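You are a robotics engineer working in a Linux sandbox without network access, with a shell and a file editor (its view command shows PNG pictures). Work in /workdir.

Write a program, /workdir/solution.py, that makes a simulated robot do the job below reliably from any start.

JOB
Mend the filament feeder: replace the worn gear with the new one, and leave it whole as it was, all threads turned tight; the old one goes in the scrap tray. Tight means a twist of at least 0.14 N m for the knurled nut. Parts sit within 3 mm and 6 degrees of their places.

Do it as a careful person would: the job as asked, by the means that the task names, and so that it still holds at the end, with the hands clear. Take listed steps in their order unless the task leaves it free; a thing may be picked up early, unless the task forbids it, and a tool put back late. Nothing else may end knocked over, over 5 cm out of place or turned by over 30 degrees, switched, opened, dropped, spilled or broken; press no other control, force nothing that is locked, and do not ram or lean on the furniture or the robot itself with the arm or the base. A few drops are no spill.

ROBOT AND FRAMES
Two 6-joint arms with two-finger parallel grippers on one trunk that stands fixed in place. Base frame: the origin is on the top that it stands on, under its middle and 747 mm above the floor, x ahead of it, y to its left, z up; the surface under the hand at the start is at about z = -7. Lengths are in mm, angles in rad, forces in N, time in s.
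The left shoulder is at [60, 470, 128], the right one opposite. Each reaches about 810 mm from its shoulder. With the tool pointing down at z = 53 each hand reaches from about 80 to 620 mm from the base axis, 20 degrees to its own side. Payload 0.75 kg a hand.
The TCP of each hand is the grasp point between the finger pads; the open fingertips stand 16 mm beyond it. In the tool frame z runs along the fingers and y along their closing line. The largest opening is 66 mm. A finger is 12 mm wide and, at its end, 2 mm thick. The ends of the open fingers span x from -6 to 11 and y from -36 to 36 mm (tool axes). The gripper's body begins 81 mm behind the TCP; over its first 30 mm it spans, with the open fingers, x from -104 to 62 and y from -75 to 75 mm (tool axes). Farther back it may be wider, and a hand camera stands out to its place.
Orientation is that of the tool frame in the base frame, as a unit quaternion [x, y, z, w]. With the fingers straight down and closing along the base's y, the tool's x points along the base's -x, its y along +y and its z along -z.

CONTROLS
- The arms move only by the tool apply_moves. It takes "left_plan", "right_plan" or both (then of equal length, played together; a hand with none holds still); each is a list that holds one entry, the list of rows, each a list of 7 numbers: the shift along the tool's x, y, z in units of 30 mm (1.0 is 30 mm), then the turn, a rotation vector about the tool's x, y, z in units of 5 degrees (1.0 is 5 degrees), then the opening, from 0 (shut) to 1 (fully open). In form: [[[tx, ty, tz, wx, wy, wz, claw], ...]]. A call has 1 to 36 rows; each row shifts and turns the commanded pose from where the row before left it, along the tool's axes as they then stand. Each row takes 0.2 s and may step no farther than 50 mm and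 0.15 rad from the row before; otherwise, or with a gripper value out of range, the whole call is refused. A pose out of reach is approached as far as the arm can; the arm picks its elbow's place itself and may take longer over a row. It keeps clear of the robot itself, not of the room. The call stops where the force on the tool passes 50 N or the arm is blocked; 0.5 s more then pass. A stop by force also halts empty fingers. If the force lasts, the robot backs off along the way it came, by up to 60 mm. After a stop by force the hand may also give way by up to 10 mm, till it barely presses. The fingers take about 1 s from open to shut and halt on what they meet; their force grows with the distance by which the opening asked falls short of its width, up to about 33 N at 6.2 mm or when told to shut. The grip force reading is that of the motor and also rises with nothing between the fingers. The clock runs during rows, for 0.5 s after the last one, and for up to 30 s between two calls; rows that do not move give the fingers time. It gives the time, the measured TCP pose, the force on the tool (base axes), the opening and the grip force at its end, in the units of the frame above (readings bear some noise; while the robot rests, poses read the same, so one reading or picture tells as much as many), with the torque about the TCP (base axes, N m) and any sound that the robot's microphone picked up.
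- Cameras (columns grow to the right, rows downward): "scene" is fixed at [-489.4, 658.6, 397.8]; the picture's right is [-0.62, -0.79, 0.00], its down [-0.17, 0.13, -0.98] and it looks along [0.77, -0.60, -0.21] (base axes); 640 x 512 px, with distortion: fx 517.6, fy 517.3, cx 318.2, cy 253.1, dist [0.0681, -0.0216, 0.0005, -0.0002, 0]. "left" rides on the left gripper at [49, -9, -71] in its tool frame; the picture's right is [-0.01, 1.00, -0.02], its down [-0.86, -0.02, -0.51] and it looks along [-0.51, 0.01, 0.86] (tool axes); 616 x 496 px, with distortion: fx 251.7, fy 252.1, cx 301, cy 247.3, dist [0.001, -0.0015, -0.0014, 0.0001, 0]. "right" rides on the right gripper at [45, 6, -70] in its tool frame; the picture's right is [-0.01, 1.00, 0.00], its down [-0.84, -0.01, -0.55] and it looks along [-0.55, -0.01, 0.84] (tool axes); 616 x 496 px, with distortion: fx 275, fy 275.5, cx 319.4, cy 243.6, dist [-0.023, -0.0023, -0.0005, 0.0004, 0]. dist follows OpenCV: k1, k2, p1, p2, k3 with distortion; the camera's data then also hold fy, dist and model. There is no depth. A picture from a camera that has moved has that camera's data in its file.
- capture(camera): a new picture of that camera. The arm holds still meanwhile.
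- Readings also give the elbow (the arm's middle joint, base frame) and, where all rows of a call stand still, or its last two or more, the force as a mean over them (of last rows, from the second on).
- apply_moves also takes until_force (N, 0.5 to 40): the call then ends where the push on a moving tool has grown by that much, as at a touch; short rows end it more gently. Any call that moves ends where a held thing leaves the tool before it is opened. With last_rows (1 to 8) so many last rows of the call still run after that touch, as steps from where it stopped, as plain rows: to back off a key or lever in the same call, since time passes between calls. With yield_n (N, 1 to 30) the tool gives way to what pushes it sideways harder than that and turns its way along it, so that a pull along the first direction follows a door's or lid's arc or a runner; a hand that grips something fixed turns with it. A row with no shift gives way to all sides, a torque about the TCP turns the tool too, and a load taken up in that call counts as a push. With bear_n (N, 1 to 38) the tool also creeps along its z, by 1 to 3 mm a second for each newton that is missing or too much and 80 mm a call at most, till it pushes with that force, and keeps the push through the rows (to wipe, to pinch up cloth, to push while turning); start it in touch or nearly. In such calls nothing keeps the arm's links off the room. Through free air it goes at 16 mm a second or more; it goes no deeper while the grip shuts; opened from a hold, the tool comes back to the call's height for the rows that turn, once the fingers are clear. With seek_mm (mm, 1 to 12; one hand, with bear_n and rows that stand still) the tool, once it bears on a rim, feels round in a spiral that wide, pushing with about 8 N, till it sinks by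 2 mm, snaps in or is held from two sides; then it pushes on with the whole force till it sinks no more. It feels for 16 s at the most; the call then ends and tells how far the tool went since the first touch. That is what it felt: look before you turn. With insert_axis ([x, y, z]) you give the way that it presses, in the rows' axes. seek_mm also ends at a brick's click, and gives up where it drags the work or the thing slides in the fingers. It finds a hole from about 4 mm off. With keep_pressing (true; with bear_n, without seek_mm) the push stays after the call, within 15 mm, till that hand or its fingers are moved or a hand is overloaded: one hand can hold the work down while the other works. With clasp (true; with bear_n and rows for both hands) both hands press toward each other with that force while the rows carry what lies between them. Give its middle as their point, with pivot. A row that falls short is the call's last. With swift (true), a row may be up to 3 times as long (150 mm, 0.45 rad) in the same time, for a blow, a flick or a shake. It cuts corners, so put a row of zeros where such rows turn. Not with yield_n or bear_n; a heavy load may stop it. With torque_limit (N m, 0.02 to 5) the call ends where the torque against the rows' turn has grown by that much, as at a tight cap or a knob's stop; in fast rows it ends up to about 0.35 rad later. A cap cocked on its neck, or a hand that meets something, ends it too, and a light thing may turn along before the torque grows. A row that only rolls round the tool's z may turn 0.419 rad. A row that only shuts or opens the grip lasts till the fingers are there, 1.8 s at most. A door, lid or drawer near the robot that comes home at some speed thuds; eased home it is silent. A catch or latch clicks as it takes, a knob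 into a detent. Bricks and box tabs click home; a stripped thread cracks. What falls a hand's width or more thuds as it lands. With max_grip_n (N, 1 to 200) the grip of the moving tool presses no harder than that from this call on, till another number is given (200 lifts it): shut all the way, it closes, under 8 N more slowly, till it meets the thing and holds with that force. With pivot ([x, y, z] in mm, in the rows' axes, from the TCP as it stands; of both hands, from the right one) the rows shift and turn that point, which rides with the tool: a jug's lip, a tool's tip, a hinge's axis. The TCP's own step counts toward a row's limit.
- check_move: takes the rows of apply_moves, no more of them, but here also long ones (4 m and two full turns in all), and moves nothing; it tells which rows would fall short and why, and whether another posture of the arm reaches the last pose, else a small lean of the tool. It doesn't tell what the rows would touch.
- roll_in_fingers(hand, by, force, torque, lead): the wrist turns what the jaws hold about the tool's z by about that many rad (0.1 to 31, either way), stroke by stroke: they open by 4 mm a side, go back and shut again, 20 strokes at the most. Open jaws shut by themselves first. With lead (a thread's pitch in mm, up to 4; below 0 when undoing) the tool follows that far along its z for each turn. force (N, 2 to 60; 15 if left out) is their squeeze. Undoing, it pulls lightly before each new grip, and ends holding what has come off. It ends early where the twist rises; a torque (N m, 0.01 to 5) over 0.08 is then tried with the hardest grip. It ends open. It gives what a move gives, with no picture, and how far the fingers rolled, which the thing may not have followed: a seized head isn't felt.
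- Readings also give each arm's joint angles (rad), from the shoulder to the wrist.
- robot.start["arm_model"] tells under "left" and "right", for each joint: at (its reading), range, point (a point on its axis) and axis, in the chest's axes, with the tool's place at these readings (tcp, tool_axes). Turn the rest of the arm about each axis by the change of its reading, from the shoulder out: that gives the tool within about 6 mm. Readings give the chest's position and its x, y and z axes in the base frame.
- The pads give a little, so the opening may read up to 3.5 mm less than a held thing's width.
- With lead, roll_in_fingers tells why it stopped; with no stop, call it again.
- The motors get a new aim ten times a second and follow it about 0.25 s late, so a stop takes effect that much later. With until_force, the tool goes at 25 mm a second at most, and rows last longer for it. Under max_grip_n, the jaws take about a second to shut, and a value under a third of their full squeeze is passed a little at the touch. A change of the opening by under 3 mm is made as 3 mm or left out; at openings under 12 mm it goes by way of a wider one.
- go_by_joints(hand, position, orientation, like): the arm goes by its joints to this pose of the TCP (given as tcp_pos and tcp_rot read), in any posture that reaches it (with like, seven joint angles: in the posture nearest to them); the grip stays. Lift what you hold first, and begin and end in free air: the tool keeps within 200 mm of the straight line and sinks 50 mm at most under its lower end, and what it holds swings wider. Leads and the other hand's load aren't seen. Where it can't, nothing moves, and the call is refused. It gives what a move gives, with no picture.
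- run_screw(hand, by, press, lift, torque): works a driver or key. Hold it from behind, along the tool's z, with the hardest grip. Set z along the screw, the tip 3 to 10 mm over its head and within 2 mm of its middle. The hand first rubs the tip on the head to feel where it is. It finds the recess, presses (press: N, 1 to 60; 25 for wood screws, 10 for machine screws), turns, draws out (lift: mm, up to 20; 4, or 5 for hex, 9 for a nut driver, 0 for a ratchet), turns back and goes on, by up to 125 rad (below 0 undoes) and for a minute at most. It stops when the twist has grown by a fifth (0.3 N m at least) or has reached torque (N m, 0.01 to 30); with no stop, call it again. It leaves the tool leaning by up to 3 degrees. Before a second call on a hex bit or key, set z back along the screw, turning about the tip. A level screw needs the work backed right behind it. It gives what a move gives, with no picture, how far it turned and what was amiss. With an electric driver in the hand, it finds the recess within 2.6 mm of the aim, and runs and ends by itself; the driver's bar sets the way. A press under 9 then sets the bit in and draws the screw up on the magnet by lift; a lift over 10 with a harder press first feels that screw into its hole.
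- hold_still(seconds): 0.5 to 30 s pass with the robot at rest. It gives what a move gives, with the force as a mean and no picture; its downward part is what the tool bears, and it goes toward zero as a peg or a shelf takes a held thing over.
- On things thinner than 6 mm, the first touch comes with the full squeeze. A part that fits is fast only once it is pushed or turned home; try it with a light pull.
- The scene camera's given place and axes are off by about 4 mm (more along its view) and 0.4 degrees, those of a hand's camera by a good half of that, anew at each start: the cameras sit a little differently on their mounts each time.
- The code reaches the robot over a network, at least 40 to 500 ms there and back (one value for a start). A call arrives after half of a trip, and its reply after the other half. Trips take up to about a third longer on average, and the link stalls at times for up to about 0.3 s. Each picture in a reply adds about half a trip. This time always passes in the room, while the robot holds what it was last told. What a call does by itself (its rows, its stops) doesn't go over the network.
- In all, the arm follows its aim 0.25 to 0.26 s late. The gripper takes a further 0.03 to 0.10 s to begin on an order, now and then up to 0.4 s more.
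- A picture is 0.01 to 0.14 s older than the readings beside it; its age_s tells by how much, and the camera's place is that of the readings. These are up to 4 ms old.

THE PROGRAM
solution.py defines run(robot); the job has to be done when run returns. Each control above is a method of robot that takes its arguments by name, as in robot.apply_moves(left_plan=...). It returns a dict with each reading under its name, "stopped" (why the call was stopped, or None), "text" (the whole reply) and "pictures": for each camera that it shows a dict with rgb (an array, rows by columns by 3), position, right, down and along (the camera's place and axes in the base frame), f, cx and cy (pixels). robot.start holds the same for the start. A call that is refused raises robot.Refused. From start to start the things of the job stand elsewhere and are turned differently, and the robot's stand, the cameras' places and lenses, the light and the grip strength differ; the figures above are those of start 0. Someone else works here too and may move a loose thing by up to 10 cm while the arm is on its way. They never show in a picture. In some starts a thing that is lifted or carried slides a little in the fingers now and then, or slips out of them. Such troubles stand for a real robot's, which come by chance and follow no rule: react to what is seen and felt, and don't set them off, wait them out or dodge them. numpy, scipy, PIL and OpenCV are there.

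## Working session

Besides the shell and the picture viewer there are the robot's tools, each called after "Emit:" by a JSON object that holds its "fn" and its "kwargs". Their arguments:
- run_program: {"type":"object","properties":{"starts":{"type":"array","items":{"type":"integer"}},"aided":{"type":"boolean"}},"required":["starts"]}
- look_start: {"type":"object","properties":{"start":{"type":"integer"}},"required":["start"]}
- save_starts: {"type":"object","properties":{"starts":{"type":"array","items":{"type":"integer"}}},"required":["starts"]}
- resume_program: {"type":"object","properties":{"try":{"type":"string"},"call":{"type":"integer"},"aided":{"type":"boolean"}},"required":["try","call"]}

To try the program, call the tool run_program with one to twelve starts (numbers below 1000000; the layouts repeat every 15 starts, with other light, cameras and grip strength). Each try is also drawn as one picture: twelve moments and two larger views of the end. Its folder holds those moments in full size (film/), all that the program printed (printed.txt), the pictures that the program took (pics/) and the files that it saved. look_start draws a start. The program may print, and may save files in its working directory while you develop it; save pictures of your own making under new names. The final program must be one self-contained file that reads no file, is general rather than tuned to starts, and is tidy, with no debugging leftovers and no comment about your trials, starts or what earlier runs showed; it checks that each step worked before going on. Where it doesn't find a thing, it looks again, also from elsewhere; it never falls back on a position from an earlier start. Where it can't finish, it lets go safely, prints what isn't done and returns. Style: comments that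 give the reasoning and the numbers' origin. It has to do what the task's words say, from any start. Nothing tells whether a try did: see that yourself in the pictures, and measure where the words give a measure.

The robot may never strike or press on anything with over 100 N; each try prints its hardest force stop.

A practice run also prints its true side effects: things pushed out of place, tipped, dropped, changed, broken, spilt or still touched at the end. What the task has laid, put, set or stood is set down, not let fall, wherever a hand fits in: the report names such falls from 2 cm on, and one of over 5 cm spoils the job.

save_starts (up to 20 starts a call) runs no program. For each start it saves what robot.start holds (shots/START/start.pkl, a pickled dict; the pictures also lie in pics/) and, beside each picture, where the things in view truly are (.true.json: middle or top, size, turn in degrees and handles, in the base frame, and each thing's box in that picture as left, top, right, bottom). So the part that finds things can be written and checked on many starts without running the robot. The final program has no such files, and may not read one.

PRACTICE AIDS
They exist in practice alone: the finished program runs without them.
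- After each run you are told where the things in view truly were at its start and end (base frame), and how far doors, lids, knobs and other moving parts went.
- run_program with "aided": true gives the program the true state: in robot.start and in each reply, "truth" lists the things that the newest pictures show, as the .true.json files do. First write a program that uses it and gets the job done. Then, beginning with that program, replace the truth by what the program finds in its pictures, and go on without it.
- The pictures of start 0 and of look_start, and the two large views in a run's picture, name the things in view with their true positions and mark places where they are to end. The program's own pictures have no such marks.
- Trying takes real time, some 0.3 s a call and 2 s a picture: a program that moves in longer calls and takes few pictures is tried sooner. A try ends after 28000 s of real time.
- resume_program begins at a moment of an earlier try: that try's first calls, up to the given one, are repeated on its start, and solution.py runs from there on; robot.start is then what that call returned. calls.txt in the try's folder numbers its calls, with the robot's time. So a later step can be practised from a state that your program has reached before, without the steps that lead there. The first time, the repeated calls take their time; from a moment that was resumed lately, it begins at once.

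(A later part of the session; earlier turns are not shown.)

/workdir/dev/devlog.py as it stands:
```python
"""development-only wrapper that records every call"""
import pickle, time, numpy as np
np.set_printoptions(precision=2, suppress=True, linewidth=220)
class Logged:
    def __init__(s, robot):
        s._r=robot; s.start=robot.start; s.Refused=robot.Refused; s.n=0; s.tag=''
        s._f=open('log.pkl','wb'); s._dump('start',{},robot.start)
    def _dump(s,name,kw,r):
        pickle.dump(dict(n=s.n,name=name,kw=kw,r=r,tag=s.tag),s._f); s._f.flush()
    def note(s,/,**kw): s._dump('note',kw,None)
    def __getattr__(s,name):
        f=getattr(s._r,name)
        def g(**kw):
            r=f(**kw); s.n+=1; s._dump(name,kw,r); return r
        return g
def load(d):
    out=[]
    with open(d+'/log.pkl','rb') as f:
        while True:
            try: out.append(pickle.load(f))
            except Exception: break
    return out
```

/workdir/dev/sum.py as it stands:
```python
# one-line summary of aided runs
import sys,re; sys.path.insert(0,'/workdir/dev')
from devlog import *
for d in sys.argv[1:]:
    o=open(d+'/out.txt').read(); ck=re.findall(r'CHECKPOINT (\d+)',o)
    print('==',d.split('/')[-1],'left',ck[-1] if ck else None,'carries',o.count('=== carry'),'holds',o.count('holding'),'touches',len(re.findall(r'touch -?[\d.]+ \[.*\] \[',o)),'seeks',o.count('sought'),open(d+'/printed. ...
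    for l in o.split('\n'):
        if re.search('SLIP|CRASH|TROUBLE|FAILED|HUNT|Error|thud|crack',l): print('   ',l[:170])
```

Emit:
{"fn": "run_program", "kwargs": {"starts": [150,163,164,166,167,171], "aided": true}}

```text
start 150: the program ran to its end; ended at 1291 s after 530 calls; force stops 0; side effects: the hand isn't clear of ex body; picture: runs/036_start150/film.png
truly, at the start (base frame, mm): feeder body middle [145.0, -91.0, 40.0], turned -42.0 degrees; idler bearing middle [131.0, -79.0, 52.0], turned -42.0 degrees; new gear middle [249.0, 65.0, 6.0], turned 90.0 degrees; feeder cover middle [145.0, -91.0, 71.0], turned -42.0 degrees; knurled nut middle [117.0, -66.0, 82.0], turned 49.0 degrees; knurled nut middle [173.0, -117.0, 83.0], turned 80.0 degrees; feed knob middle [146.0, -93.0, 85.0], turned -42.0 degrees; worn gear middle [146.0, -93.0, 56.0], turned -42.0 degrees; scrap tray top [232.0, -267.0, -3.0], turned -109.0 degrees; toy crab middle [264.0, -610.0, 4.0], turned -18.0 degrees; scrap tray middle [232.0, -267.0, 3.0], turned -109.0 degrees; leaflet middle [517.0, -178.0, 125.0], turned -84.0 degrees
truly, at the end (base frame, mm): feeder body middle [144.0, -92.0, 40.0], turned -42.0 degrees; idler bearing middle [131.0, -80.0, 52.0], turned -42.0 degrees; new gear middle [249.0, 65.0, 6.0], turned 90.0 degrees; feeder cover middle [116.0, -156.0, 5.0], turned -31.0 degrees; knurled nut middle [25.0, -182.0, -1.0], turned -125.0 degrees; knurled nut middle [296.0, -78.0, -1.0], turned 17.0 degrees; feed knob middle [287.0, -142.0, -1.0], turned -105.0 degrees; worn gear middle [146.0, -93.0, 56.0], turned -42.0 degrees; scrap tray top [232.0, -267.0, -3.0], turned -109.0 degrees; scrap tray middle [232.0, -267.0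, 3.0], turned -109.0 degrees; parts tray middle [286.0, 99.0, -2.0], turned -87.0 degrees; leaflet middle [517.0, -178.0, 125.0], turned -84.0 degrees
CRASH

start 163: the program ran to its end; ended at 671 s after 369 calls; force stops 0; side effects: none; picture: runs/036_start163/film.png
truly, at the start (base frame, mm): feeder body middle [145.0, -88.0, 43.0], turned 73.0 degrees; idler bearing middle [140.0, -105.0, 54.0], turned 73.0 degrees; new gear middle [13.0, -190.0, 10.0], turned 46.0 degrees; feeder cover middle [145.0, -88.0, 74.0], turned 73.0 degrees; knurled nut middle [134.0, -124.0, 84.0], turned 73.0 degrees; knurled nut middle [156.0, -53.0, 84.0], turned 73.0 degrees; feed knob middle [146.0, -86.0, 88.0], turned 73.0 degrees; worn gear middle [146.0, -86.0, 58.0], turned 73.0 degrees; scrap tray top [236.0, 91.0, 0.0], turned 17.0 degrees; toy crab middle [297.0, 447.0, 8.0], turned 172.0 degrees; clicker case middle [413.0, 305.0, 7.0], turned 151.0 degrees
truly, at the end (base frame, mm): feeder body middle [145.0, -89.0, 43.0], turned 73.0 degrees; idler bearing middle [139.0, -106.0, 54.0], turned 73.0 degrees; new gear middle [13.0, -190.0, 10.0], turned 46.0 degrees; feeder cover middle [225.0, -180.0, 0.0], turned 51.0 degrees; knurled nut middle [253.0, -190.0, 2.0], turned 166.0 degrees; knurled nut middle [294.0, -74.0, 2.0], turned 167.0 degrees; feed knob middle [287.0, -136.0, 2.0], turned 61.0 degrees; worn gear middle [145.0, -87.0, 58.0], turned 73.0 degrees; scrap tray top [236.0, 91.0, 0.0], turned 17.0 degrees; parts tray middle [-31.0, -190.0, 1.0], turned 53.0 degrees; scrap tray middle [236.0, 91.0, 6.0], turned 17.0 degrees; toy crab middle [297.0, 447.0, 8.0], turned 172.0 degrees; clicker case middle [413.0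, 305.0, 7.0], turned 151.0 degrees
CRASH

start 164: the program ran to its end; ended at 855 s after 358 calls; force stops 0; side effects: the hand isn't clear of ex body; picture: runs/036_start164/film.png
truly, at the start (base frame, mm): feeder body middle [130.0, 58.0, 44.0], turned 78.0 degrees; idler bearing middle [126.0, 41.0, 55.0], turned 78.0 degrees; new gear middle [157.0, -90.0, 13.0], turned -98.0 degrees; feeder cover middle [130.0, 58.0, 74.0], turned 78.0 degrees; knurled nut middle [122.0, 23.0, 84.0], turned -127.0 degrees; knurled nut middle [137.0, 92.0, 84.0], turned -19.0 degrees; feed knob middle [130.0, 60.0, 87.0], turned 78.0 degrees; worn gear middle [130.0, 60.0, 59.0], turned 78.0 degrees; scrap tray top [197.0, 280.0, 3.0], turned 94.0 degrees; parts tray middle [105.0, -137.0, 4.0], turned 81.0 degrees; scrap tray middle [197.0, 280.0, 9.0], turned 94.0 degrees; clicker case middle [325.0, 522.0, 10.0], turned -172.0 degrees
truly, at the end (base frame, mm): feeder body middle [133.0, 55.0, 44.0], turned 80.0 degrees; idler bearing middle [130.0, 38.0, 55.0], turned 80.0 degrees; new gear middle [157.0, -90.0, 13.0], turned -98.0 degrees; feeder cover middle [61.0, 87.0, 3.0], turned 70.0 degrees; knurled nut middle [235.0, -47.0, 5.0], turned 169.0 degrees; knurled nut middle [281.0, 68.0, 5.0], turned -92.0 degrees; feed knob middle [262.0, 128.0, 6.0], turned 104.0 degrees; worn gear middle [133.0, 57.0, 59.0], turned 80.0 degrees; scrap tray top [197.0, 280.0, 3.0], turned 94.0 degrees; scrap tray middle [197.0, 280.0, 9.0], turned 94.0 degrees; parts tray middle [105.0, -137.0, 4.0], turned 81.0 degrees; leaflet middle [-165.0, 107.0, 132.0], turned 88.0 degrees
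CRASH

start 166: the program ran to its end; ended at 748 s after 376 calls; force stops 0; side effects: none; picture: runs/036_start166/film.png
truly, at the start (base frame, mm): feeder body middle [138.0, 52.0, 40.0], turned 109.0 degrees; idler bearing middle [144.0, 34.0, 51.0], turned 109.0 degrees; new gear middle [249.0, -97.0, 6.0], turned -110.0 degrees; feeder cover middle [138.0, 52.0, 71.0], turned 109.0 degrees; knurled nut middle [150.0, 16.0, 82.0], turned 109.0 degrees; knurled nut middle [126.0, 88.0, 82.0], turned -62.0 degrees; feed knob middle [137.0, 54.0, 85.0], turned 109.0 degrees; worn gear middle [137.0, 54.0, 55.0], turned 109.0 degrees; scrap tray top [22.0, 236.0, -4.0], turned 122.0 degrees; parts tray middle [242.0, -154.0, -3.0], turned 144.0 degrees; scrap tray middle [22.0, 236.0, 2.0], turned 122.0 degrees
truly, at the end (base frame, mm): feeder body middle [140.0, 52.0, 40.0], turned 109.0 degrees; idler bearing middle [146.0, 35.0, 51.0], turned 109.0 degrees; new gear middle [249.0, -97.0, 6.0], turned -110.0 degrees; feeder cover middle [206.0, 73.0, -4.0], turned 107.0 degrees; knurled nut middle [220.0, 178.0, -2.0], turned -27.0 degrees; knurled nut middle [286.0, 65.0, -2.0], turned -142.0 degrees; feed knob middle [267.0, 129.0, -1.0], turned 136.0 degrees; worn gear middle [139.0, 54.0, 55.0], turned 109.0 degrees; scrap tray top [22.0, 236.0, -4.0], turned 122.0 degrees; parts tray middle [242.0, -154.0, -3.0], turned 144.0 degrees; scrap tray middle [22.0, 236.0, 2.0], turned 122.0 degrees; leaflet middle [-157.0, -117.0, 124.0], turned 129.0 degrees
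CRASH

start 167: the program ran to its end; ended at 2359 s after 718 calls; force stops 0; side effects: kc case was pushed out of place; picture: runs/036_start167/film.png
truly, at the start (base frame, mm): feeder body middle [309.0, -21.0, 39.0], turned -59.0 degrees; idler bearing middle [300.0, -5.0, 50.0], turned -59.0 degrees; new gear middle [195.0, 129.0, 5.0], turned 31.0 degrees; feeder cover middle [309.0, -21.0, 70.0], turned -59.0 degrees; knurled nut middle [290.0, 11.0, 81.0], turned 74.0 degrees; knurled nut middle [329.0, -53.0, 80.0], turned -59.0 degrees; feed knob middle [310.0, -22.0, 84.0], turned -59.0 degrees; worn gear middle [310.0, -22.0, 54.0], turned -59.0 degrees; leaflet middle [534.0, 76.0, 124.0], turned -87.0 degrees; parts tray middle [235.0, 178.0, -4.0], turned -68.0 degrees; scrap tray middle [165.0, -194.0, 1.0], turned -61.0 degrees; toy crab middle [372.0, -492.0, 3.0], turned 38.0 degrees; clicker case middle [231.0, -470.0, 1.0], turned -3.0 degrees
truly, at the end (base frame, mm): feeder body middle [187.0, -3.0, 39.0], turned -42.0 degrees; new gear middle [195.0, 129.0, 5.0], turned 31.0 degrees; feeder cover middle [187.0, -2.0, 70.0], turned -42.0 degrees; knurled nut middle [159.0, 23.0, 84.0], turned 18.0 degrees; knurled nut middle [170.0, -73.0, -3.0], turned 139.0 degrees; feed knob middle [325.0, -168.0, -2.0], turned -90.0 degrees; worn gear middle [189.0, -4.0, 54.0], turned -38.0 degrees; scrap tray top [165.0, -194.0, -5.0], turned -61.0 degrees; clicker case middle [302.0, -71.0, 1.0], turned -16.0 degrees; scrap tray middle [165.0, -194.0, 1.0], turned -61.0 degrees; parts tray middle [235.0, 179.0, -4.0], turned -68.0 degrees; leaflet middle [531.0, 75.0, 124.0], turned -86.0 degrees; toy crab middle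 [372.0, -492.0, 3.0], turned 38.0 degrees
CRASH

start 171: the program ran to its end; ended at 1835 s after 669 calls; force stops 0; side effects: the hand isn't clear of ex body; picture: runs/036_start171/film.png
truly, at the start (base frame, mm): feeder body middle [152.0, 5.0, 36.0], turned -24.0 degrees; idler bearing middle [137.0, 12.0, 47.0], turned -24.0 degrees; new gear middle [211.0, 192.0, 4.0], turned 82.0 degrees; feeder cover middle [152.0, 5.0, 66.0], turned -24.0 degrees; knurled nut middle [120.0, 19.0, 77.0], turned 121.0 degrees; knurled nut middle [185.0, -10.0, 76.0], turned -24.0 degrees; feed knob middle [154.0, 4.0, 79.0], turned -24.0 degrees; worn gear middle [154.0, 4.0, 51.0], turned -24.0 degrees; scrap tray top [271.0, -137.0, -6.0], turned -76.0 degrees; leaflet middle [521.0, 61.0, 123.0], turned -72.0 degrees; parts tray middle [252.0, 219.0, -4.0], turned -80.0 degrees; scrap tray middle [271.0, -137.0, 1.0], turned -76.0 degrees; clicker case middle [214.0, -410.0, 2.0], turned -23.0 degrees
truly, at the end (base frame, mm): feeder body middle [153.0, 6.0, 36.0], turned -24.0 degrees; idler bearing middle [137.0, 13.0, 47.0], turned -24.0 degrees; new gear middle [211.0, 192.0, 4.0], turned 82.0 degrees; feeder cover middle [110.0, 93.0, -6.0], turned 11.0 degrees; knurled nut middle [95.0, -130.0, -4.0], turned -41.0 degrees; knurled nut middle [160.0, -138.0, -4.0], turned 137.0 degrees; feed knob middle [280.0, 82.0, -3.0], turned -16.0 degrees; worn gear middle [155.0, 5.0, 51.0], turned -24.0 degrees; scrap tray top [271.0, -137.0, -6.0], turned -76.0 degrees; parts tray middle [252.0, 219.0, -4.0], turned -80.0 degrees; scrap tray middle [271.0, -137.0, 1.0], turned -76.0 degrees; clicker case middle [214.0, -410.0, 2.0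], turned -23.0 degrees; toy crab middle [421.0, -507.0, 1.0], turned 41.0 degrees; leaflet middle [521.0, 61.0, 123.0], turned -72.0 degrees
CRASH
```

```bash
cd /workdir && ls runs | tail -12 && python dev/sum.py runs/036* 2>&1 | head -120
```

```text
035_start153
035_start155
035_start157
035_start158
035_start160
035_start162
036_start150
036_start163
036_start164
036_start166
036_start167
036_start171
== 036_start150 left 8 carries 10 holds 1 touches 1 seeks 0 CRASH
    37 HUNT new gear [287.74  94.08  -7.2 ]
    272 SLIP cover [ 136.81 -137.12  130.53]
    288 HUNT cover [ 138.6  -138.6    -7.18]
    338 SLIP cover [ 131.54 -139.94  131.36]
    354 HUNT cover [ 133.55 -141.09   -7.18]
    411 SLIP cover [ 141.74 -112.91  130.31]
    424 HUNT cover [148.74 -93.67  67.32]
    494     ! right  {'heard': 'thud'}
    496 SLIP cover [ 118.63 -153.86  134.69]
    512 HUNT cover [ 120.46 -154.12   -7.31]
    530 CRASH Traceback (most recent call last):
== 036_start163 left 8 carries 5 holds 0 touches 0 seeks 0 CRASH
    37 HUNT new gear [ -33.42 -185.12   -5.14]
    335 SLIP cover [ 146.91 -125.96  135.65]
    351 HUNT cover [ 146.42 -128.     -4.43]
    369 CRASH Traceback (most recent call last):
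== 036_start164 left 8 carries 6 holds 1 touches 0 seeks 0 CRASH
    37 HUNT new gear [ 111.12 -133.03   -2.68]
    281 SLIP cover [103.23  87.12 135.38]
    291 HUNT cover [103.81  89.75  -2.21]
    323 SLIP cover [ 96.36  82.76 139.47]
    340 HUNT cover [96.99 81.22 -2.21]
    358 CRASH Traceback (most recent call last):
== 036_start166 left 8 carries 6 holds 1 touches 0 seeks 0 CRASH
    37 HUNT new gear [ 245.93 -148.41  -11.03]
    310     ! left  {'heard': 'thud'}
    312 SLIP cover [199.29  70.07 127.06]
    327 HUNT cover [198.48  72.01 -12.  ]
    358     ! left  {'heard': 'thud'}
    360 SLIP cover [200.92  76.11 126.  ]
    376 CRASH Traceback (most recent call last):
== 036_start167 left 8 carries 7 holds 1 touches 0 seeks 0 CRASH
    37 HUNT new gear [238.13 178.63 -10.75]
    274 SLIP second nut [164.83   9.78 140.42]
    289 HUNT second nut [165.45   8.11  -8.9 ]
    330   refit FAILED 0.12
    334   refit FAILED 0.37
    334   refit FAILED 0.21
    338   refit FAILED 0.29
    338   refit FAILED 0.24
    341   refit FAILED 0.22
    341   refit FAILED 0.21
    344   refit FAILED 0.09
    344   refit FAILED 0.11
    347   refit FAILED 0.08
    347   refit FAILED 0.14
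    350   refit FAILED 0.13
    350   refit FAILED 0.1
    350 HUNT cover [309.93 -19.14  66.14]
    460 HUNT cover [195.73  35.29 -11.66]
    698     ! right  {'heard': 'thud'}
    700 SLIP cover [301.52 -72.26 126.61]
    718 CRASH Traceback (most recent call last):
== 036_start171 left 8 carries 18 holds 1 touches 0 seeks 0 CRASH
    37 HUNT new gear [251.64 221.86 -10.12]
    318 SLIP cover [123.98  63.31 126.58]
    334 HUNT cover [122.28  63.97 -10.34]
    669 CRASH Traceback (most recent call last):
```

```bash
cd /workdir && wc -l src/*.py dev/hooks.py dev/devlog.py && cat src/80_job.py
```

```text
    84 src/10_geom.py
   102 src/20_shapes.py
   174 src/30_vision.py
    70 src/35_models.py
   337 src/40_arm.py
    30 src/45_calibration.py
   328 src/50_bench.py
    87 src/60_survey.py
   146 src/70_grasps.py
   554 src/80_job.py
    28 dev/hooks.py
    22 dev/devlog.py
  1962 total
# ---------------------------------------------------------------------------
# The repair.
# ---------------------------------------------------------------------------

SEAT, SCRAP, ASIDE = "on the feeder", "in the scrap tray", "aside"
STROKE = 2.7  # the wrist turns this far either way; its stops are at 3.05
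TIGHT = 0.14  # N m, as the job asks
TWIST_ERROR = 0.02  # of a mean of three readings, once the wrist's friction is taken off


class Repair:
    def __init__(self, robot):
        self.arms = [Arm(robot, side) for side in ("left", "right")]
        self.bench = Bench()
        self.grip = None  # the held part's pose in the tool frame

    def steps(self):
        """The steps in the order of the feeder's leaflet."""
        bench, step = self.bench, functools.partial
        yield "find the feeder, the trays and the new gear", self.survey
        yield "pull the knob off", step(self.carry, bench.knob, ASIDE)
        for nut in bench.nuts:
            yield f"undo the {nut.name}", step(self.carry, nut, ASIDE)
        yield "lift the cover off", step(self.carry, bench.cover, ASIDE)
        yield "put the worn gear in the scrap tray", step(self.carry, bench.worn, SCRAP)
        yield "fit the new gear", step(self.carry, bench.new, SEAT)
        yield "put the cover back", step(self.carry, bench.cover, SEAT)
        for nut in bench.nuts:
            yield f"screw the {nut.name} on tight", step(self.fasten, nut)
        yield "press the knob back on", self.fit_knob
        yield "check the work", self.check

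    def survey(self):
        try:
            self.arms = survey(self.arms, self.bench)
        except Trouble:  # something may have been moved meanwhile
            self.arms = survey(self.arms, self.bench)
        self.hunt(self.bench.new)

    def check(self):
        bench = self.bench
        unseen = [bench.cover, *bench.nuts, bench.knob]  # the cover hides the gear
        for view in self.looks_at(bench.feeder[:3, 3], 170, None):
            if bench.refit(view) is not None:
                unseen = [part for part in unseen if bench.height_on_peg(view, part) is None]
            if not unseen:
                break
        if not self.is_in_scrap_tray(bench.worn):
            self.hunt(bench.worn)
            self.carry(bench.worn, SCRAP)
        if unseen:
            raise Trouble(f"the {unseen[0].name} is not seen on the feeder")

    @property
    def arm_at_work(self):
        return next(arm for arm in self.arms if not arm.parked)

    def other(self, arm):
        return self.arms[self.arms[0] is arm]

    def travel(self, arm, goal):
        """Go up, across above the feeder's height, and down to the goal; tells whether the hand got there."""
        park(self.other(arm))
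        clear = self.bench.table + 101 * self.bench.size + TIP + 27  # a held gear hangs 12 mm below the fingertips
        for _ in range(3):
            miss = gap(arm.tool, goal)
            if norm(miss[:2]) > 8 or norm(miss[3:]) > 0.1:
                if arm.tool[2, 3] < clear - 5:
                    arm.rise(clear - arm.tool[2, 3], stride=12.0)
                if not arm.move(shifted(goal, UP * max(clear - goal[2, 3], 0)), stride=16.0 if arm.held_width else 30.0):
                    continue
            return arm.lower(goal) < 8
        return False

    def let_go(self, arm):
        """Open the fingers, once whatever they hold rests on something."""
        if arm.held_width:
            arm.lower(shifted(arm.tool, (self.bench.table + TIP - arm.tool[2, 3]) * UP))
            arm.relax()
        if arm.claw == 0 and not arm.parked:
            arm.set_claw(arm.opening + 12)

    # Finding parts.

    def find(self, view, part, sure=False):
        """The part's pose as this view shows it, or None. If sure, other views have just shown that it is still there."""
        bench = self.bench
        if part.pose is not None:
            return part.pose if bench.locate(view, part, 12) or sure else None
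        bench.refit(view)
        height = bench.height_on_peg(view, part)
        return shifted(bench.seat_of(part), (height or 0) * UP) if height is not None or sure else None

    def looks_at(self, place, distance, part):
        for arm, tool in plan_looks(self.arms, self.bench, place, distance, part):
            arm.claw = FULL_OPENING
            self.travel(arm, tool)
            yield arm.look()

    def follow_feeder(self, part):
        """Find the feeder afresh from high up, since it may have been moved."""
        for view in self.looks_at(self.bench.feeder[:3, 3], 220, part):
            if self.bench.refit_either_way(view, part, reach=110):
                return

    def is_there(self, part):
        """Look closely, from several sides, whether the part is where it is thought to be."""
        bench = self.bench
        if part.pose is not None:
            return bench.identify(list(self.looks_at(part.pose[:3, 3], 70, part)), part)
        self.follow_feeder(part)
        return any(bench.refit_either_way(view, part) and bench.height_on_peg(view, part) is not None
                   for view in self.looks_at(bench.seat_of(part)[:3, 3], 70, part))

    def hunt(self, part):
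        """Find a part that was moved or has fallen. Looks from high up give guesses, and close ones check them."""
        bench = self.bench
        last, rejected = bench.place_of(part)[:3, 3], []
        LOG('HUNT', part.name, last)
        part.pose = upright(last)
        # Things are moved by up to 100 mm, but a fallen part may roll anywhere.
        for middle, reach in ((last, 120), (last, 250), ((300, 250), 250), ((300, -250), 250), ((0, 250), 200), ((0, -250), 200)):
            for view in self.looks_at([*middle[:2], bench.table], 130 + reach / 2, part):
                place = bench.guess_place(view, part, middle, reach, rejected)
                if place is not None:
                    part.pose = upright(place)
                    if self.is_there(part):
                        return
                    rejected.append(place)
        raise Trouble(f"the {part.name} is nowhere to be seen")

    def is_in_scrap_tray(self, part):
        """Find the tray afresh from high up, and the part in it."""
        bench = self.bench
        for view in self.looks_at(bench.scrap_tray.frame[:3, 3], 200, part):
            if bench.refit_scrap_tray(view) and bench.locate(view, part, 8):
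                return bench.scrap_tray.depth(part.pose[:3, 3]) > 8
        return False

    # Moving parts.

    def carry(self, part, where):
        """Take a part somewhere, starting afresh whenever it isn't where it was, or slips."""
        bench, failed, sure = self.bench, [], False
        for _ in range(14):
            LOG('=== carry', part.name, where, part.tilt)
            plan, leg = self.next_leg(part, where, failed)
            try:
                if self.take(part, plan.start, sure) and self.deliver(part, plan, leg):
                    if leg is where:
                        return
                    continue
                failed.append(plan.start)
            except Slip:
                self.note_slip(part, plan.start.arm)
            sure = self.is_there(part)
            if not sure:
                self.hunt(part)
            if where is ASIDE and bench.place_of(part)[2, 3] < bench.table + 8:
                return
        raise Trouble(f"the {part.name} could not be put {where}")

    def next_leg(self, part, where, failed):
        """A plan and where it leads. A part may first have to be stood up, or set where the other hand can take over."""
        bench = self.bench
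        plan_for = functools.partial(plan_carry, self.arms, bench, part, failed)
        if where is SCRAP:
            plan = plan_for(bench.scrap_spots())
        elif where is SEAT and not part.tilt:
            plan = plan_for([(bench.seat_of(part), 0)], to_seat=True)
        else:
            tipping = part.tilt > 0 and (where is SEAT or part.kind is COVER)
            plan, where = plan_for(bench.free_spots(part, self.arms), tipping=tipping), ASIDE
        if plan is None:
            plan, where = plan_for(bench.free_spots(part, self.arms, shared=not part.tilt)), ASIDE
        if plan is None:
            raise Trouble(f"no hand can get at the {part.name}")
        return plan, where

    def note_slip(self, part, arm):
        """The first guess is that it fell straight down, be that onto its peg or onto the table."""
        LOG('SLIP', part.name, arm.tool[:3, 3])
        place = (arm.tool @ self.grip)[:2, 3]
        over_peg = norm(place - self.bench.seat_of(part)[:2, 3]) < 25
        part.pose, part.tilt = None if over_peg else upright([*place, self.bench.table]), 0
        arm.set_claw(part.width + 8)  # the fingers may have shut on the peg

    def deliver(self, part, plan, where):
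        if plan.end.pitch != plan.start.pitch:  # describe it as it will stand once the hand leans the other way
            tool, tilt = plan.start.arm.tool, max(part.tilt - 90, 0)
            frame = upright((tool @ self.grip)[:3, 3], yaw_of(tool) + np.pi * (plan.start.pitch < 0))
            self.grip, part.tilt = inverse(tool) @ frame @ part.rests[part.tilt] @ inverse(part.rests[tilt]), tilt
        return self.put_on(part, plan.end) if where is SEAT else self.put_down(part, plan, where)

    def take(self, part, grasp, sure):
        """Grip a part and lift it clear; tells whether it was there to be gripped."""
        arm, seated, width = grasp.arm, part.pose is None, span(part, grasp)
        arm.claw = min(width + (8 if seated else grasp.gap), FULL_OPENING)
        hover = UP * max(22, seated * (part.travel + 5))
        if not self.travel(arm, shifted(hand_on(part, self.bench.place_of(part), grasp), hover)):
            return False
        frame = self.find(arm.look(), part, sure)
        if frame is None:
            return False
        goal = hand_on(part, frame, grasp)
        if norm(arm.miss(goal)[:2]) > 2:
            arm.settle(shifted(goal, UP * (arm.tool[2, 3] - goal[2, 3] - 2)), within=1.0, height=3.0)
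        frame = self.find(arm.look(), part, sure) if arm.lower(goal) < 4 else None
        if frame is None:
            LOG('  not lowered, or not seen', arm.miss(goal)[:3])
            return False
        arm.settle(hand_on(part, frame, grasp), within=0.5 if seated else 1.0)
        if seated and part.kind is NUT:
            self.unscrew(arm, part)
        elif not self.close_on(arm, frame, width):
            arm.set_claw(max(width, arm.opening) + 8)
            return False
        elif seated:
            self.pull_off(arm, part)
        if seated:
            part.pose = frame
            arm.rise(part.travel + 4, stride=4.0)
        return True

    def close_on(self, arm, frame, width):
        gripped = arm.grip(width)
        self.grip = inverse(arm.tool) @ frame
        self.grip[1, 3] = 0  # the fingers centre it
        LOG('  grip', gripped, arm.opening, self.grip[:3, 3])
        return gripped

    def see_grip(self, arm, view, part):
        """Measure how the part sits in the fingers, where it may have slid or swung."""
        pinch = arm.tool @ PINCH
        starts = [arm.tool @ self.grip, search(view, part.shape, arm.tool @ self.grip, 8)[0]]
        best = 0.31
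        for start, tilt in itertools.product(starts, (0.01, 0.2)):
            held = inverse(pinch) @ start
            step, support = fit(lambda x: [(view, part.shape, pinch @ nudge(x) @ held)], [3, 1, 2, 0.01, tilt, 0.02], NEAR * 2)
            if support > best + 0.04:  # a freer fit has to be clearly better
                best, self.grip = support, PINCH @ nudge(step) @ held
                LOG('  in hand', part.name, tilt, support, step * [1, 1, 1, 57, 57, 57], self.grip[:3, 3])

    def draw(self, arm, part, forces=(5, 8)):
        """Pull on a gripped part with each force in turn; tells whether it came loose.

        If it stays fast, or the feeder comes along, the hand goes back."""
        start, feeder, risen = arm.tool, self.bench.feeder, 0.0
        for force in forces:
            for extra in range(5):  # the joints' friction may let a loose part rise by just a millimetre at a time
                arm.press((force + extra) * UP, start)
                gained, risen = arm.tool[2, 3] - start[2, 3] - risen, arm.tool[2, 3] - start[2, 3]
                LOG('    pull', force + extra, arm.tool[:3, 3] - start[:3, 3], arm.force)
                if gained < 0.4 or risen >= 3:
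                    break
            if risen >= 3:
                break
        LOG('  draw', part.name, risen, arm.force, arm.heard)
        if risen >= 3:
            along = self.bench.refit(arm.look().without(part.shape, arm.tool @ self.grip), part)
            LOG('  along', along)
            if along is not None and along < risen / 2:
                return True
            self.bench.feeder = feeder
        if risen > 1:
            arm.move(start, stride=1.5, exact=True, blockable=True)
        arm.relax()
        return False

    def pull_off(self, arm, part):
        """A push fit can hold up to 20 N, more than the feeder's 12 N weight; the other hand then holds that down."""
        if self.draw(arm, part, (5, 8, 10, 11)):
            return
        for load in (15, 25):
            with self.holding_down(self.other(arm), load):
                if self.draw(arm, part, range(13, 37, 3)):
                    return
        raise Trouble(f"the {part.name} does not come off")

    @contextlib.contextmanager
    def holding_down(self, arm, load=15):
        """For the time being, this hand presses the feeder on the table with so many newtons."""
        at_rest, missed = arm.joints, []
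        arm.set_claw(0)
        for _ in range(3):
            hold, descent, (far, _, near, above) = plan_hold(arm, self.other(arm), self.bench, missed)
            arm.swing_to(descent[0])
            came_down = np.abs(arm.joints - descent[0]).max() < 0.05 and arm.aim_at(*np.linspace(*descent[[0, -1]], 17)[1:])
            try:
                if came_down and self.bear_down(arm, near, above, load):
                    yield
                    return
            finally:
                if came_down:
                    arm.press(0 * UP)
                    arm.rise(8, stride=3.0)
                    arm.move(far, stride=10.0, exact=True)
                arm.aim_at(*np.linspace(arm.joints, descent[0], 7)[1:])
                arm.swing_to(at_rest)
                park(arm)
            missed.append(hold)
            self.bench.refit(self.other(arm).look())
        raise Trouble("the feeder could not be held down")

    def bear_down(self, arm, near, above, load):
        """Slant in and press on what lies 8 mm lower; tells whether the fingertips stay on that.

        The soft arm is a spring that would shoot them down if they slid off, so they are watched as the load grows."""
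        if not (arm.move(near, stride=10.0, exact=True) and arm.move(above, stride=3.0, exact=True)):
            return False
        arm.move(shifted(above, -11 * UP), stride=2.0, exact=True, blockable=True)
        for force in range(5, load + 1, 5):
            arm.press(-force * UP, above)
            LOG('    bear', force, arm.miss(above)[:3], arm.force)
            if arm.miss(above)[2] > 15 or norm(arm.miss(above)[:2]) > 5:
                LOG('  hold MISSED', arm.miss(above)[:3])
                return False
        LOG('  holding', apply(inverse(self.bench.feeder), (arm.tool @ TIPS)[:3, 3]), arm.force)
        return True

    def put_down(self, part, plan, where):
        """Set the held part down as planned, or else on another free spot; tells whether it is seen where it is wanted."""
        bench, arm, target = self.bench, plan.end.arm, plan.target
        if where is SCRAP:  # the tray may have been moved
            spot = inverse(bench.scrap_tray.frame) @ target
            self.travel(arm, shifted(hand_on(part, target, plan.end), 130 * UP))
            target = bench.scrap_tray.frame @ spot if bench.refit_scrap_tray(arm.look()) else None
        if target is None or not self.set_down(part, target, plan.end):
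            self.set_aside(part, plan.end)
        return bench.locate(arm.look(), part, 8) and (where is ASIDE or self.is_in_scrap_tray(part))

    def set_down(self, part, target, grasp):
        """Lower the held part by touch. It is let go only if it stopped at the expected height; tells whether it was."""
        arm = grasp.arm
        if self.travel(arm, shifted(hand_on(part, target, grasp), 25 * UP)):
            self.see_grip(arm, arm.look(), part)
            goal = upright(target[:3, 3], yaw_of(arm.tool @ self.grip)) @ inverse(self.grip)
            height = arm.lower(shifted(goal, -12 * UP), force=7.0) - 12
            LOG('  set down', height, arm.force)
            if height < 5:
                arm.relax()
                held = arm.tool @ self.grip
                part.pose = upright(held[:3, 3], yaw_of(held))
                arm.set_claw(arm.opening + grasp.gap)
                arm.rise(22)
                return True
        self.bench.avoid(target)
        return False

    def set_aside(self, part, grasp):
        for _ in range(4):
            ends = [(cost + extra, target, end) for target, extra in self.bench.free_spots(part, [grasp.arm])
                    for end, cost in grasps_at([grasp.arm], self.bench, part, target, [grasp.pitch]).items()]
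            if ends and self.set_down(part, *min(ends, key=lambda end: end[0])[1:]):
                return
        raise Trouble(f"there is no room to set the {part.name} down")

    def put_on(self, part, grasp):
        """Put the held part on its peg; tells whether it is seen to sit there. Failing that, it is set down again."""
        arm, bench = grasp.arm, self.bench
        if part.kind is NUT:  # the wrist is wound back for a whole stroke
            grasp = grasp._replace(turn=arm.azimuth(bench.seat_of(part)[:3, 3]) + 2.5 - yaw_of(bench.feeder))
        for _ in range(4):
            goal = self.line_up(part, grasp)
            if goal is None:
                break
            if self.slide_on(arm, part, goal):
                if part.kind is NUT:  # a first stroke starts it on its thread
                    arm.press(-2 * UP)
                    arm.roll_to(STROKE)
                arm.relax()
                arm.set_claw(part.width + 8)
                part.pose = None
                arm.rise(max(20, part.travel))
                frame = self.find(arm.look(), part)
                return frame is not None and frame[2, 3] < bench.seat_of(part)[2, 3] + part.kind.proud + 2
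            arm.rise(part.travel + 12 - self.height_held(arm, part), stride=3.0)
        self.set_aside(part, grasp)
        self.follow_feeder(part)
        return False

    def line_up(self, part, grasp):
        """Bring the held part above its peg. Gives the tool's pose at which it is seated; None if it needs a new grip."""
        arm, bench = grasp.arm, self.bench
        for height in (14, 100, 14):  # from higher up, a feeder that was moved comes into view again
            self.travel(arm, shifted(hand_on(part, bench.seat_of(part), grasp), (part.travel + height) * UP))
            view = arm.look()
            self.see_grip(arm, view, part)
            held = arm.tool @ self.grip
            if bench.refit(view.without(part.shape, held), reach=height + 10) is not None and height < 20:
                goal = upright(bench.seat_of(part)[:3, 3], yaw_of(bench.feeder if part.kind in (COVER, KNOB) else held))
                goal = goal @ inverse(self.grip)
                lean = norm(gap(arm.tool, goal)[3:5])
                # A nut turns about the wrist's axis, so it has to be gripped on that axis.
                askew = lean > 0.07 or abs(self.grip[0, 3]) > 2 if part.kind is NUT else lean > 0.25
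                return None if askew else goal
        return None

    def height_held(self, arm, part):
        return (arm.tool @ self.grip)[2, 3] - self.bench.seat_of(part)[2, 3]

    def slide_on(self, arm, part, goal):
        """Lower the held part over its peg; tells whether it went down."""
        arm.heard, depth = "", min(part.travel - part.kind.proud + 0.3, 7)
        arm.move(shifted(goal, (part.travel + 7) * UP), shifted(goal, (part.travel + 2) * UP), stride=1.5, exact=True)
        arm.settle(shifted(goal, (part.travel + 2) * UP), within=0.4)
        arm.move(shifted(arm.tool, (part.travel - depth - self.height_held(arm, part)) * UP), stride=1.5, exact=True, blockable=True)
        LOG('  touch', self.height_held(arm, part) - part.travel, arm.miss(goal)[:3] @ self.bench.feeder[:3, :3], arm.force)
        # The holes leave about 0.6 mm of play, which is about what the pictures tell.
        if self.height_held(arm, part) > part.travel - depth / 2 + 0.5 and not arm.seek(goal):
            return False
        if part.kind is NUT:  # it comes to rest on its thread
            return True
        arm.lower(shifted(arm.tool, -(self.height_held(arm, part) + 8) * UP))
        LOG('  down', self.height_held(arm, part), arm.force)
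        return self.height_held(arm, part) < part.kind.proud + 3

    def fit_knob(self):
        """Pressed in a grip, the knob would slide between the pads, so the shut fingertips push on its top."""
        knob = self.bench.knob
        for _ in range(3):
            self.carry(knob, SEAT)
            arm = self.arm_at_work
            top = apply(self.bench.seat_of(knob), knob.height * UP)
            on_top = shifted(arm.tool, top - apply(arm.tool, TIP_MIDDLE))
            arm.set_claw(0)
            arm.move(shifted(on_top, 4 * UP), stride=1.5, exact=True)
            arm.settle(shifted(on_top, 4 * UP), within=1.0, height=2.0)
            arm.lower(shifted(on_top, -2 * UP))
            for force in range(10, 46, 5):  # push fits take up to 28 N
                if not arm.heard_snap:
                    arm.press(-force * UP, on_top)
                    LOG('  press', force, arm.miss(on_top)[:3], arm.force, arm.heard)
            arm.press(0 * UP)
            arm.rise(25)
            if arm.heard_snap:
                return
        raise Trouble("the knob does not snap home")

    # Turning the nuts. Their thread is 4 mm long, and a stroke takes 0.7 mm of that.

    def regrip_nut(self, arm, nut, wrist):
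        """Open, wind the wrist round, and grip the nut dead centre: off centre, a turn drags the feeder about.

        Gives the nut's height above its seat, or NaN if the picture doesn't tell."""
        bench = self.bench
        for _ in range(3):
            arm.set_claw(nut.width + 11)
            arm.relax()
            arm.roll_to(wrist)
            view = arm.look()
            bench.refit(view.without(nut.shape, shifted(bench.seat_of(nut), 2 * UP)), nut)
            height = bench.height_on_peg(view, nut)
            frame = shifted(bench.seat_of(nut), UP * (2 if height is None else height))
            goal = fingers_down(frame[:3, 3] + (TIP + nut.hold) * UP, yaw_of(arm.tool))
            arm.settle(goal)
            if self.close_on(arm, frame, nut.width) and abs(arm.miss(goal)[2]) < 4.5:
                return np.nan if height is None else height
        arm.set_claw(nut.width + 11)
        raise Slip

    def feeder_turn(self, arm, nut, before):
        """How far the feeder has turned along with the nut; the pictures tell that to about 0.005 rad."""
        self.bench.refit(arm.look().without(nut.shape, arm.tool @ self.grip), nut)
        return abs(gap(before, self.bench.feeder)[5])

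    def unscrew(self, arm, nut):
        """The first bit is turned slowly and checked, since a tight nut can take the whole feeder round with it."""
        for stroke in range(14):
            height = self.regrip_nut(arm, nut, STROKE)
            if stroke == 0:
                arm.roll_to(STROKE - 0.2, stride=0.05)
                if self.feeder_turn(arm, nut, self.bench.feeder) > 0.05:
                    with self.holding_down(self.other(arm)):
                        arm.roll_to(STROKE - 0.6, stride=0.05)
            arm.roll_to(-STROKE)
            if not height < 2.7 and self.draw(arm, nut):
                return
        raise Trouble(f"the {nut.name} does not come off")

    def fasten(self, nut):
        for _ in range(3):
            self.carry(nut, SEAT)
            place = self.bench.seat_of(nut)[:3, 3] + (TIP + nut.hold + 4) * UP
            arm = self.arm_at_work
            arm.claw = nut.width + 11
            self.travel(arm, fingers_down(place, yaw_of(arm.tool)))
            try:
                tight = self.screw_down(arm, nut)
            except Slip:
                tight = False
            arm.set_claw(nut.width + 11)
            arm.rise(25)
            if self.find(arm.look(), nut) is not None and tight:
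                return
        raise Trouble(f"the {nut.name} does not get tight")

    def screw_down(self, arm, nut):
        """Tells whether the nut got tight on its seat.

        A stop comes 0.25 s late and a light feeder turns along at 0.15 N m, so the last strokes are slow and stop early.
        That can happen by chance, too, so the nut is down only if the next stroke stops at once."""
        friction = np.mean([arm.inch_round() for _ in range(7)][1:])  # with open fingers
        margin, feeder = 3 * TWIST_ERROR, self.bench.feeder
        for _ in range(20):
            height = self.regrip_nut(arm, nut, -STROKE)
            if abs(gap(feeder, self.bench.feeder)[5]) > 0.22:
                raise Trouble(f"the feeder turns along with the {nut.name}")
            stride, limit = (0.41, 0.12) if height > 1.9 else (0.12, 0.05)
            with contextlib.suppress(Slip):  # the fingers may work their way off it
                arm.roll_to(STROKE, stride=stride, torque_limit=limit)
                LOG('  stroke', height, arm.wrist, arm.twist)
                twist = self.tighten(arm, nut, friction) if arm.wrist < 0.8 - STROKE else 0
                if twist > TIGHT + margin:
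                    return not height > 1.9
                if twist > TIGHT:  # pads that grip badly allow no more; each time that it is reached leaves less doubt
                    margin -= TWIST_ERROR
        return False

    def tighten(self, arm, nut, friction):
        """Turn on in small steps, to well over the twist asked for; gives the twist that was reached."""
        twists, reached, feeder, helped = [], 0.0, self.bench.feeder, False
        with contextlib.ExitStack() as stack:
            while reached < TIGHT + 6 * TWIST_ERROR and len(twists) < 30:
                twists.append(arm.inch_round() - friction)
                reached = max(reached, sum(twists[-3:]) / 3)
                turned = self.feeder_turn(arm, nut, feeder) if len(twists) % 2 else 0
                if turned > 0.1 or turned > 0.025 and reached > TIGHT + 3 * TWIST_ERROR:
                    break
                if turned > 0.025 and not helped:
                    with contextlib.suppress(Trouble):  # the twist may yet be reached without it
                        stack.enter_context(self.holding_down(self.other(arm)))
                    helped = True
        LOG('  tighten', friction, reached, arm.wrist, np.array(twists))
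        return reached


def run(robot):
    robot = BEGIN(robot)
    repair = Repair(robot)
    steps = list(repair.steps())
    try:
        while steps:
            steps[0][1]()
            steps.pop(0)
            CHECKPOINT(repair, len(steps))
    except (Trouble, robot.Refused) as trouble:
        LOG('TROUBLE', traceback.format_exc())
        print(f"Stopped: {trouble}. Not done: {'; '.join(name for name, _ in steps)}.")
    for arm in repair.arms:
        with contextlib.suppress(Trouble, Slip, robot.Refused):
            repair.let_go(arm)
        with contextlib.suppress(Trouble, robot.Refused):
            park(arm)
```

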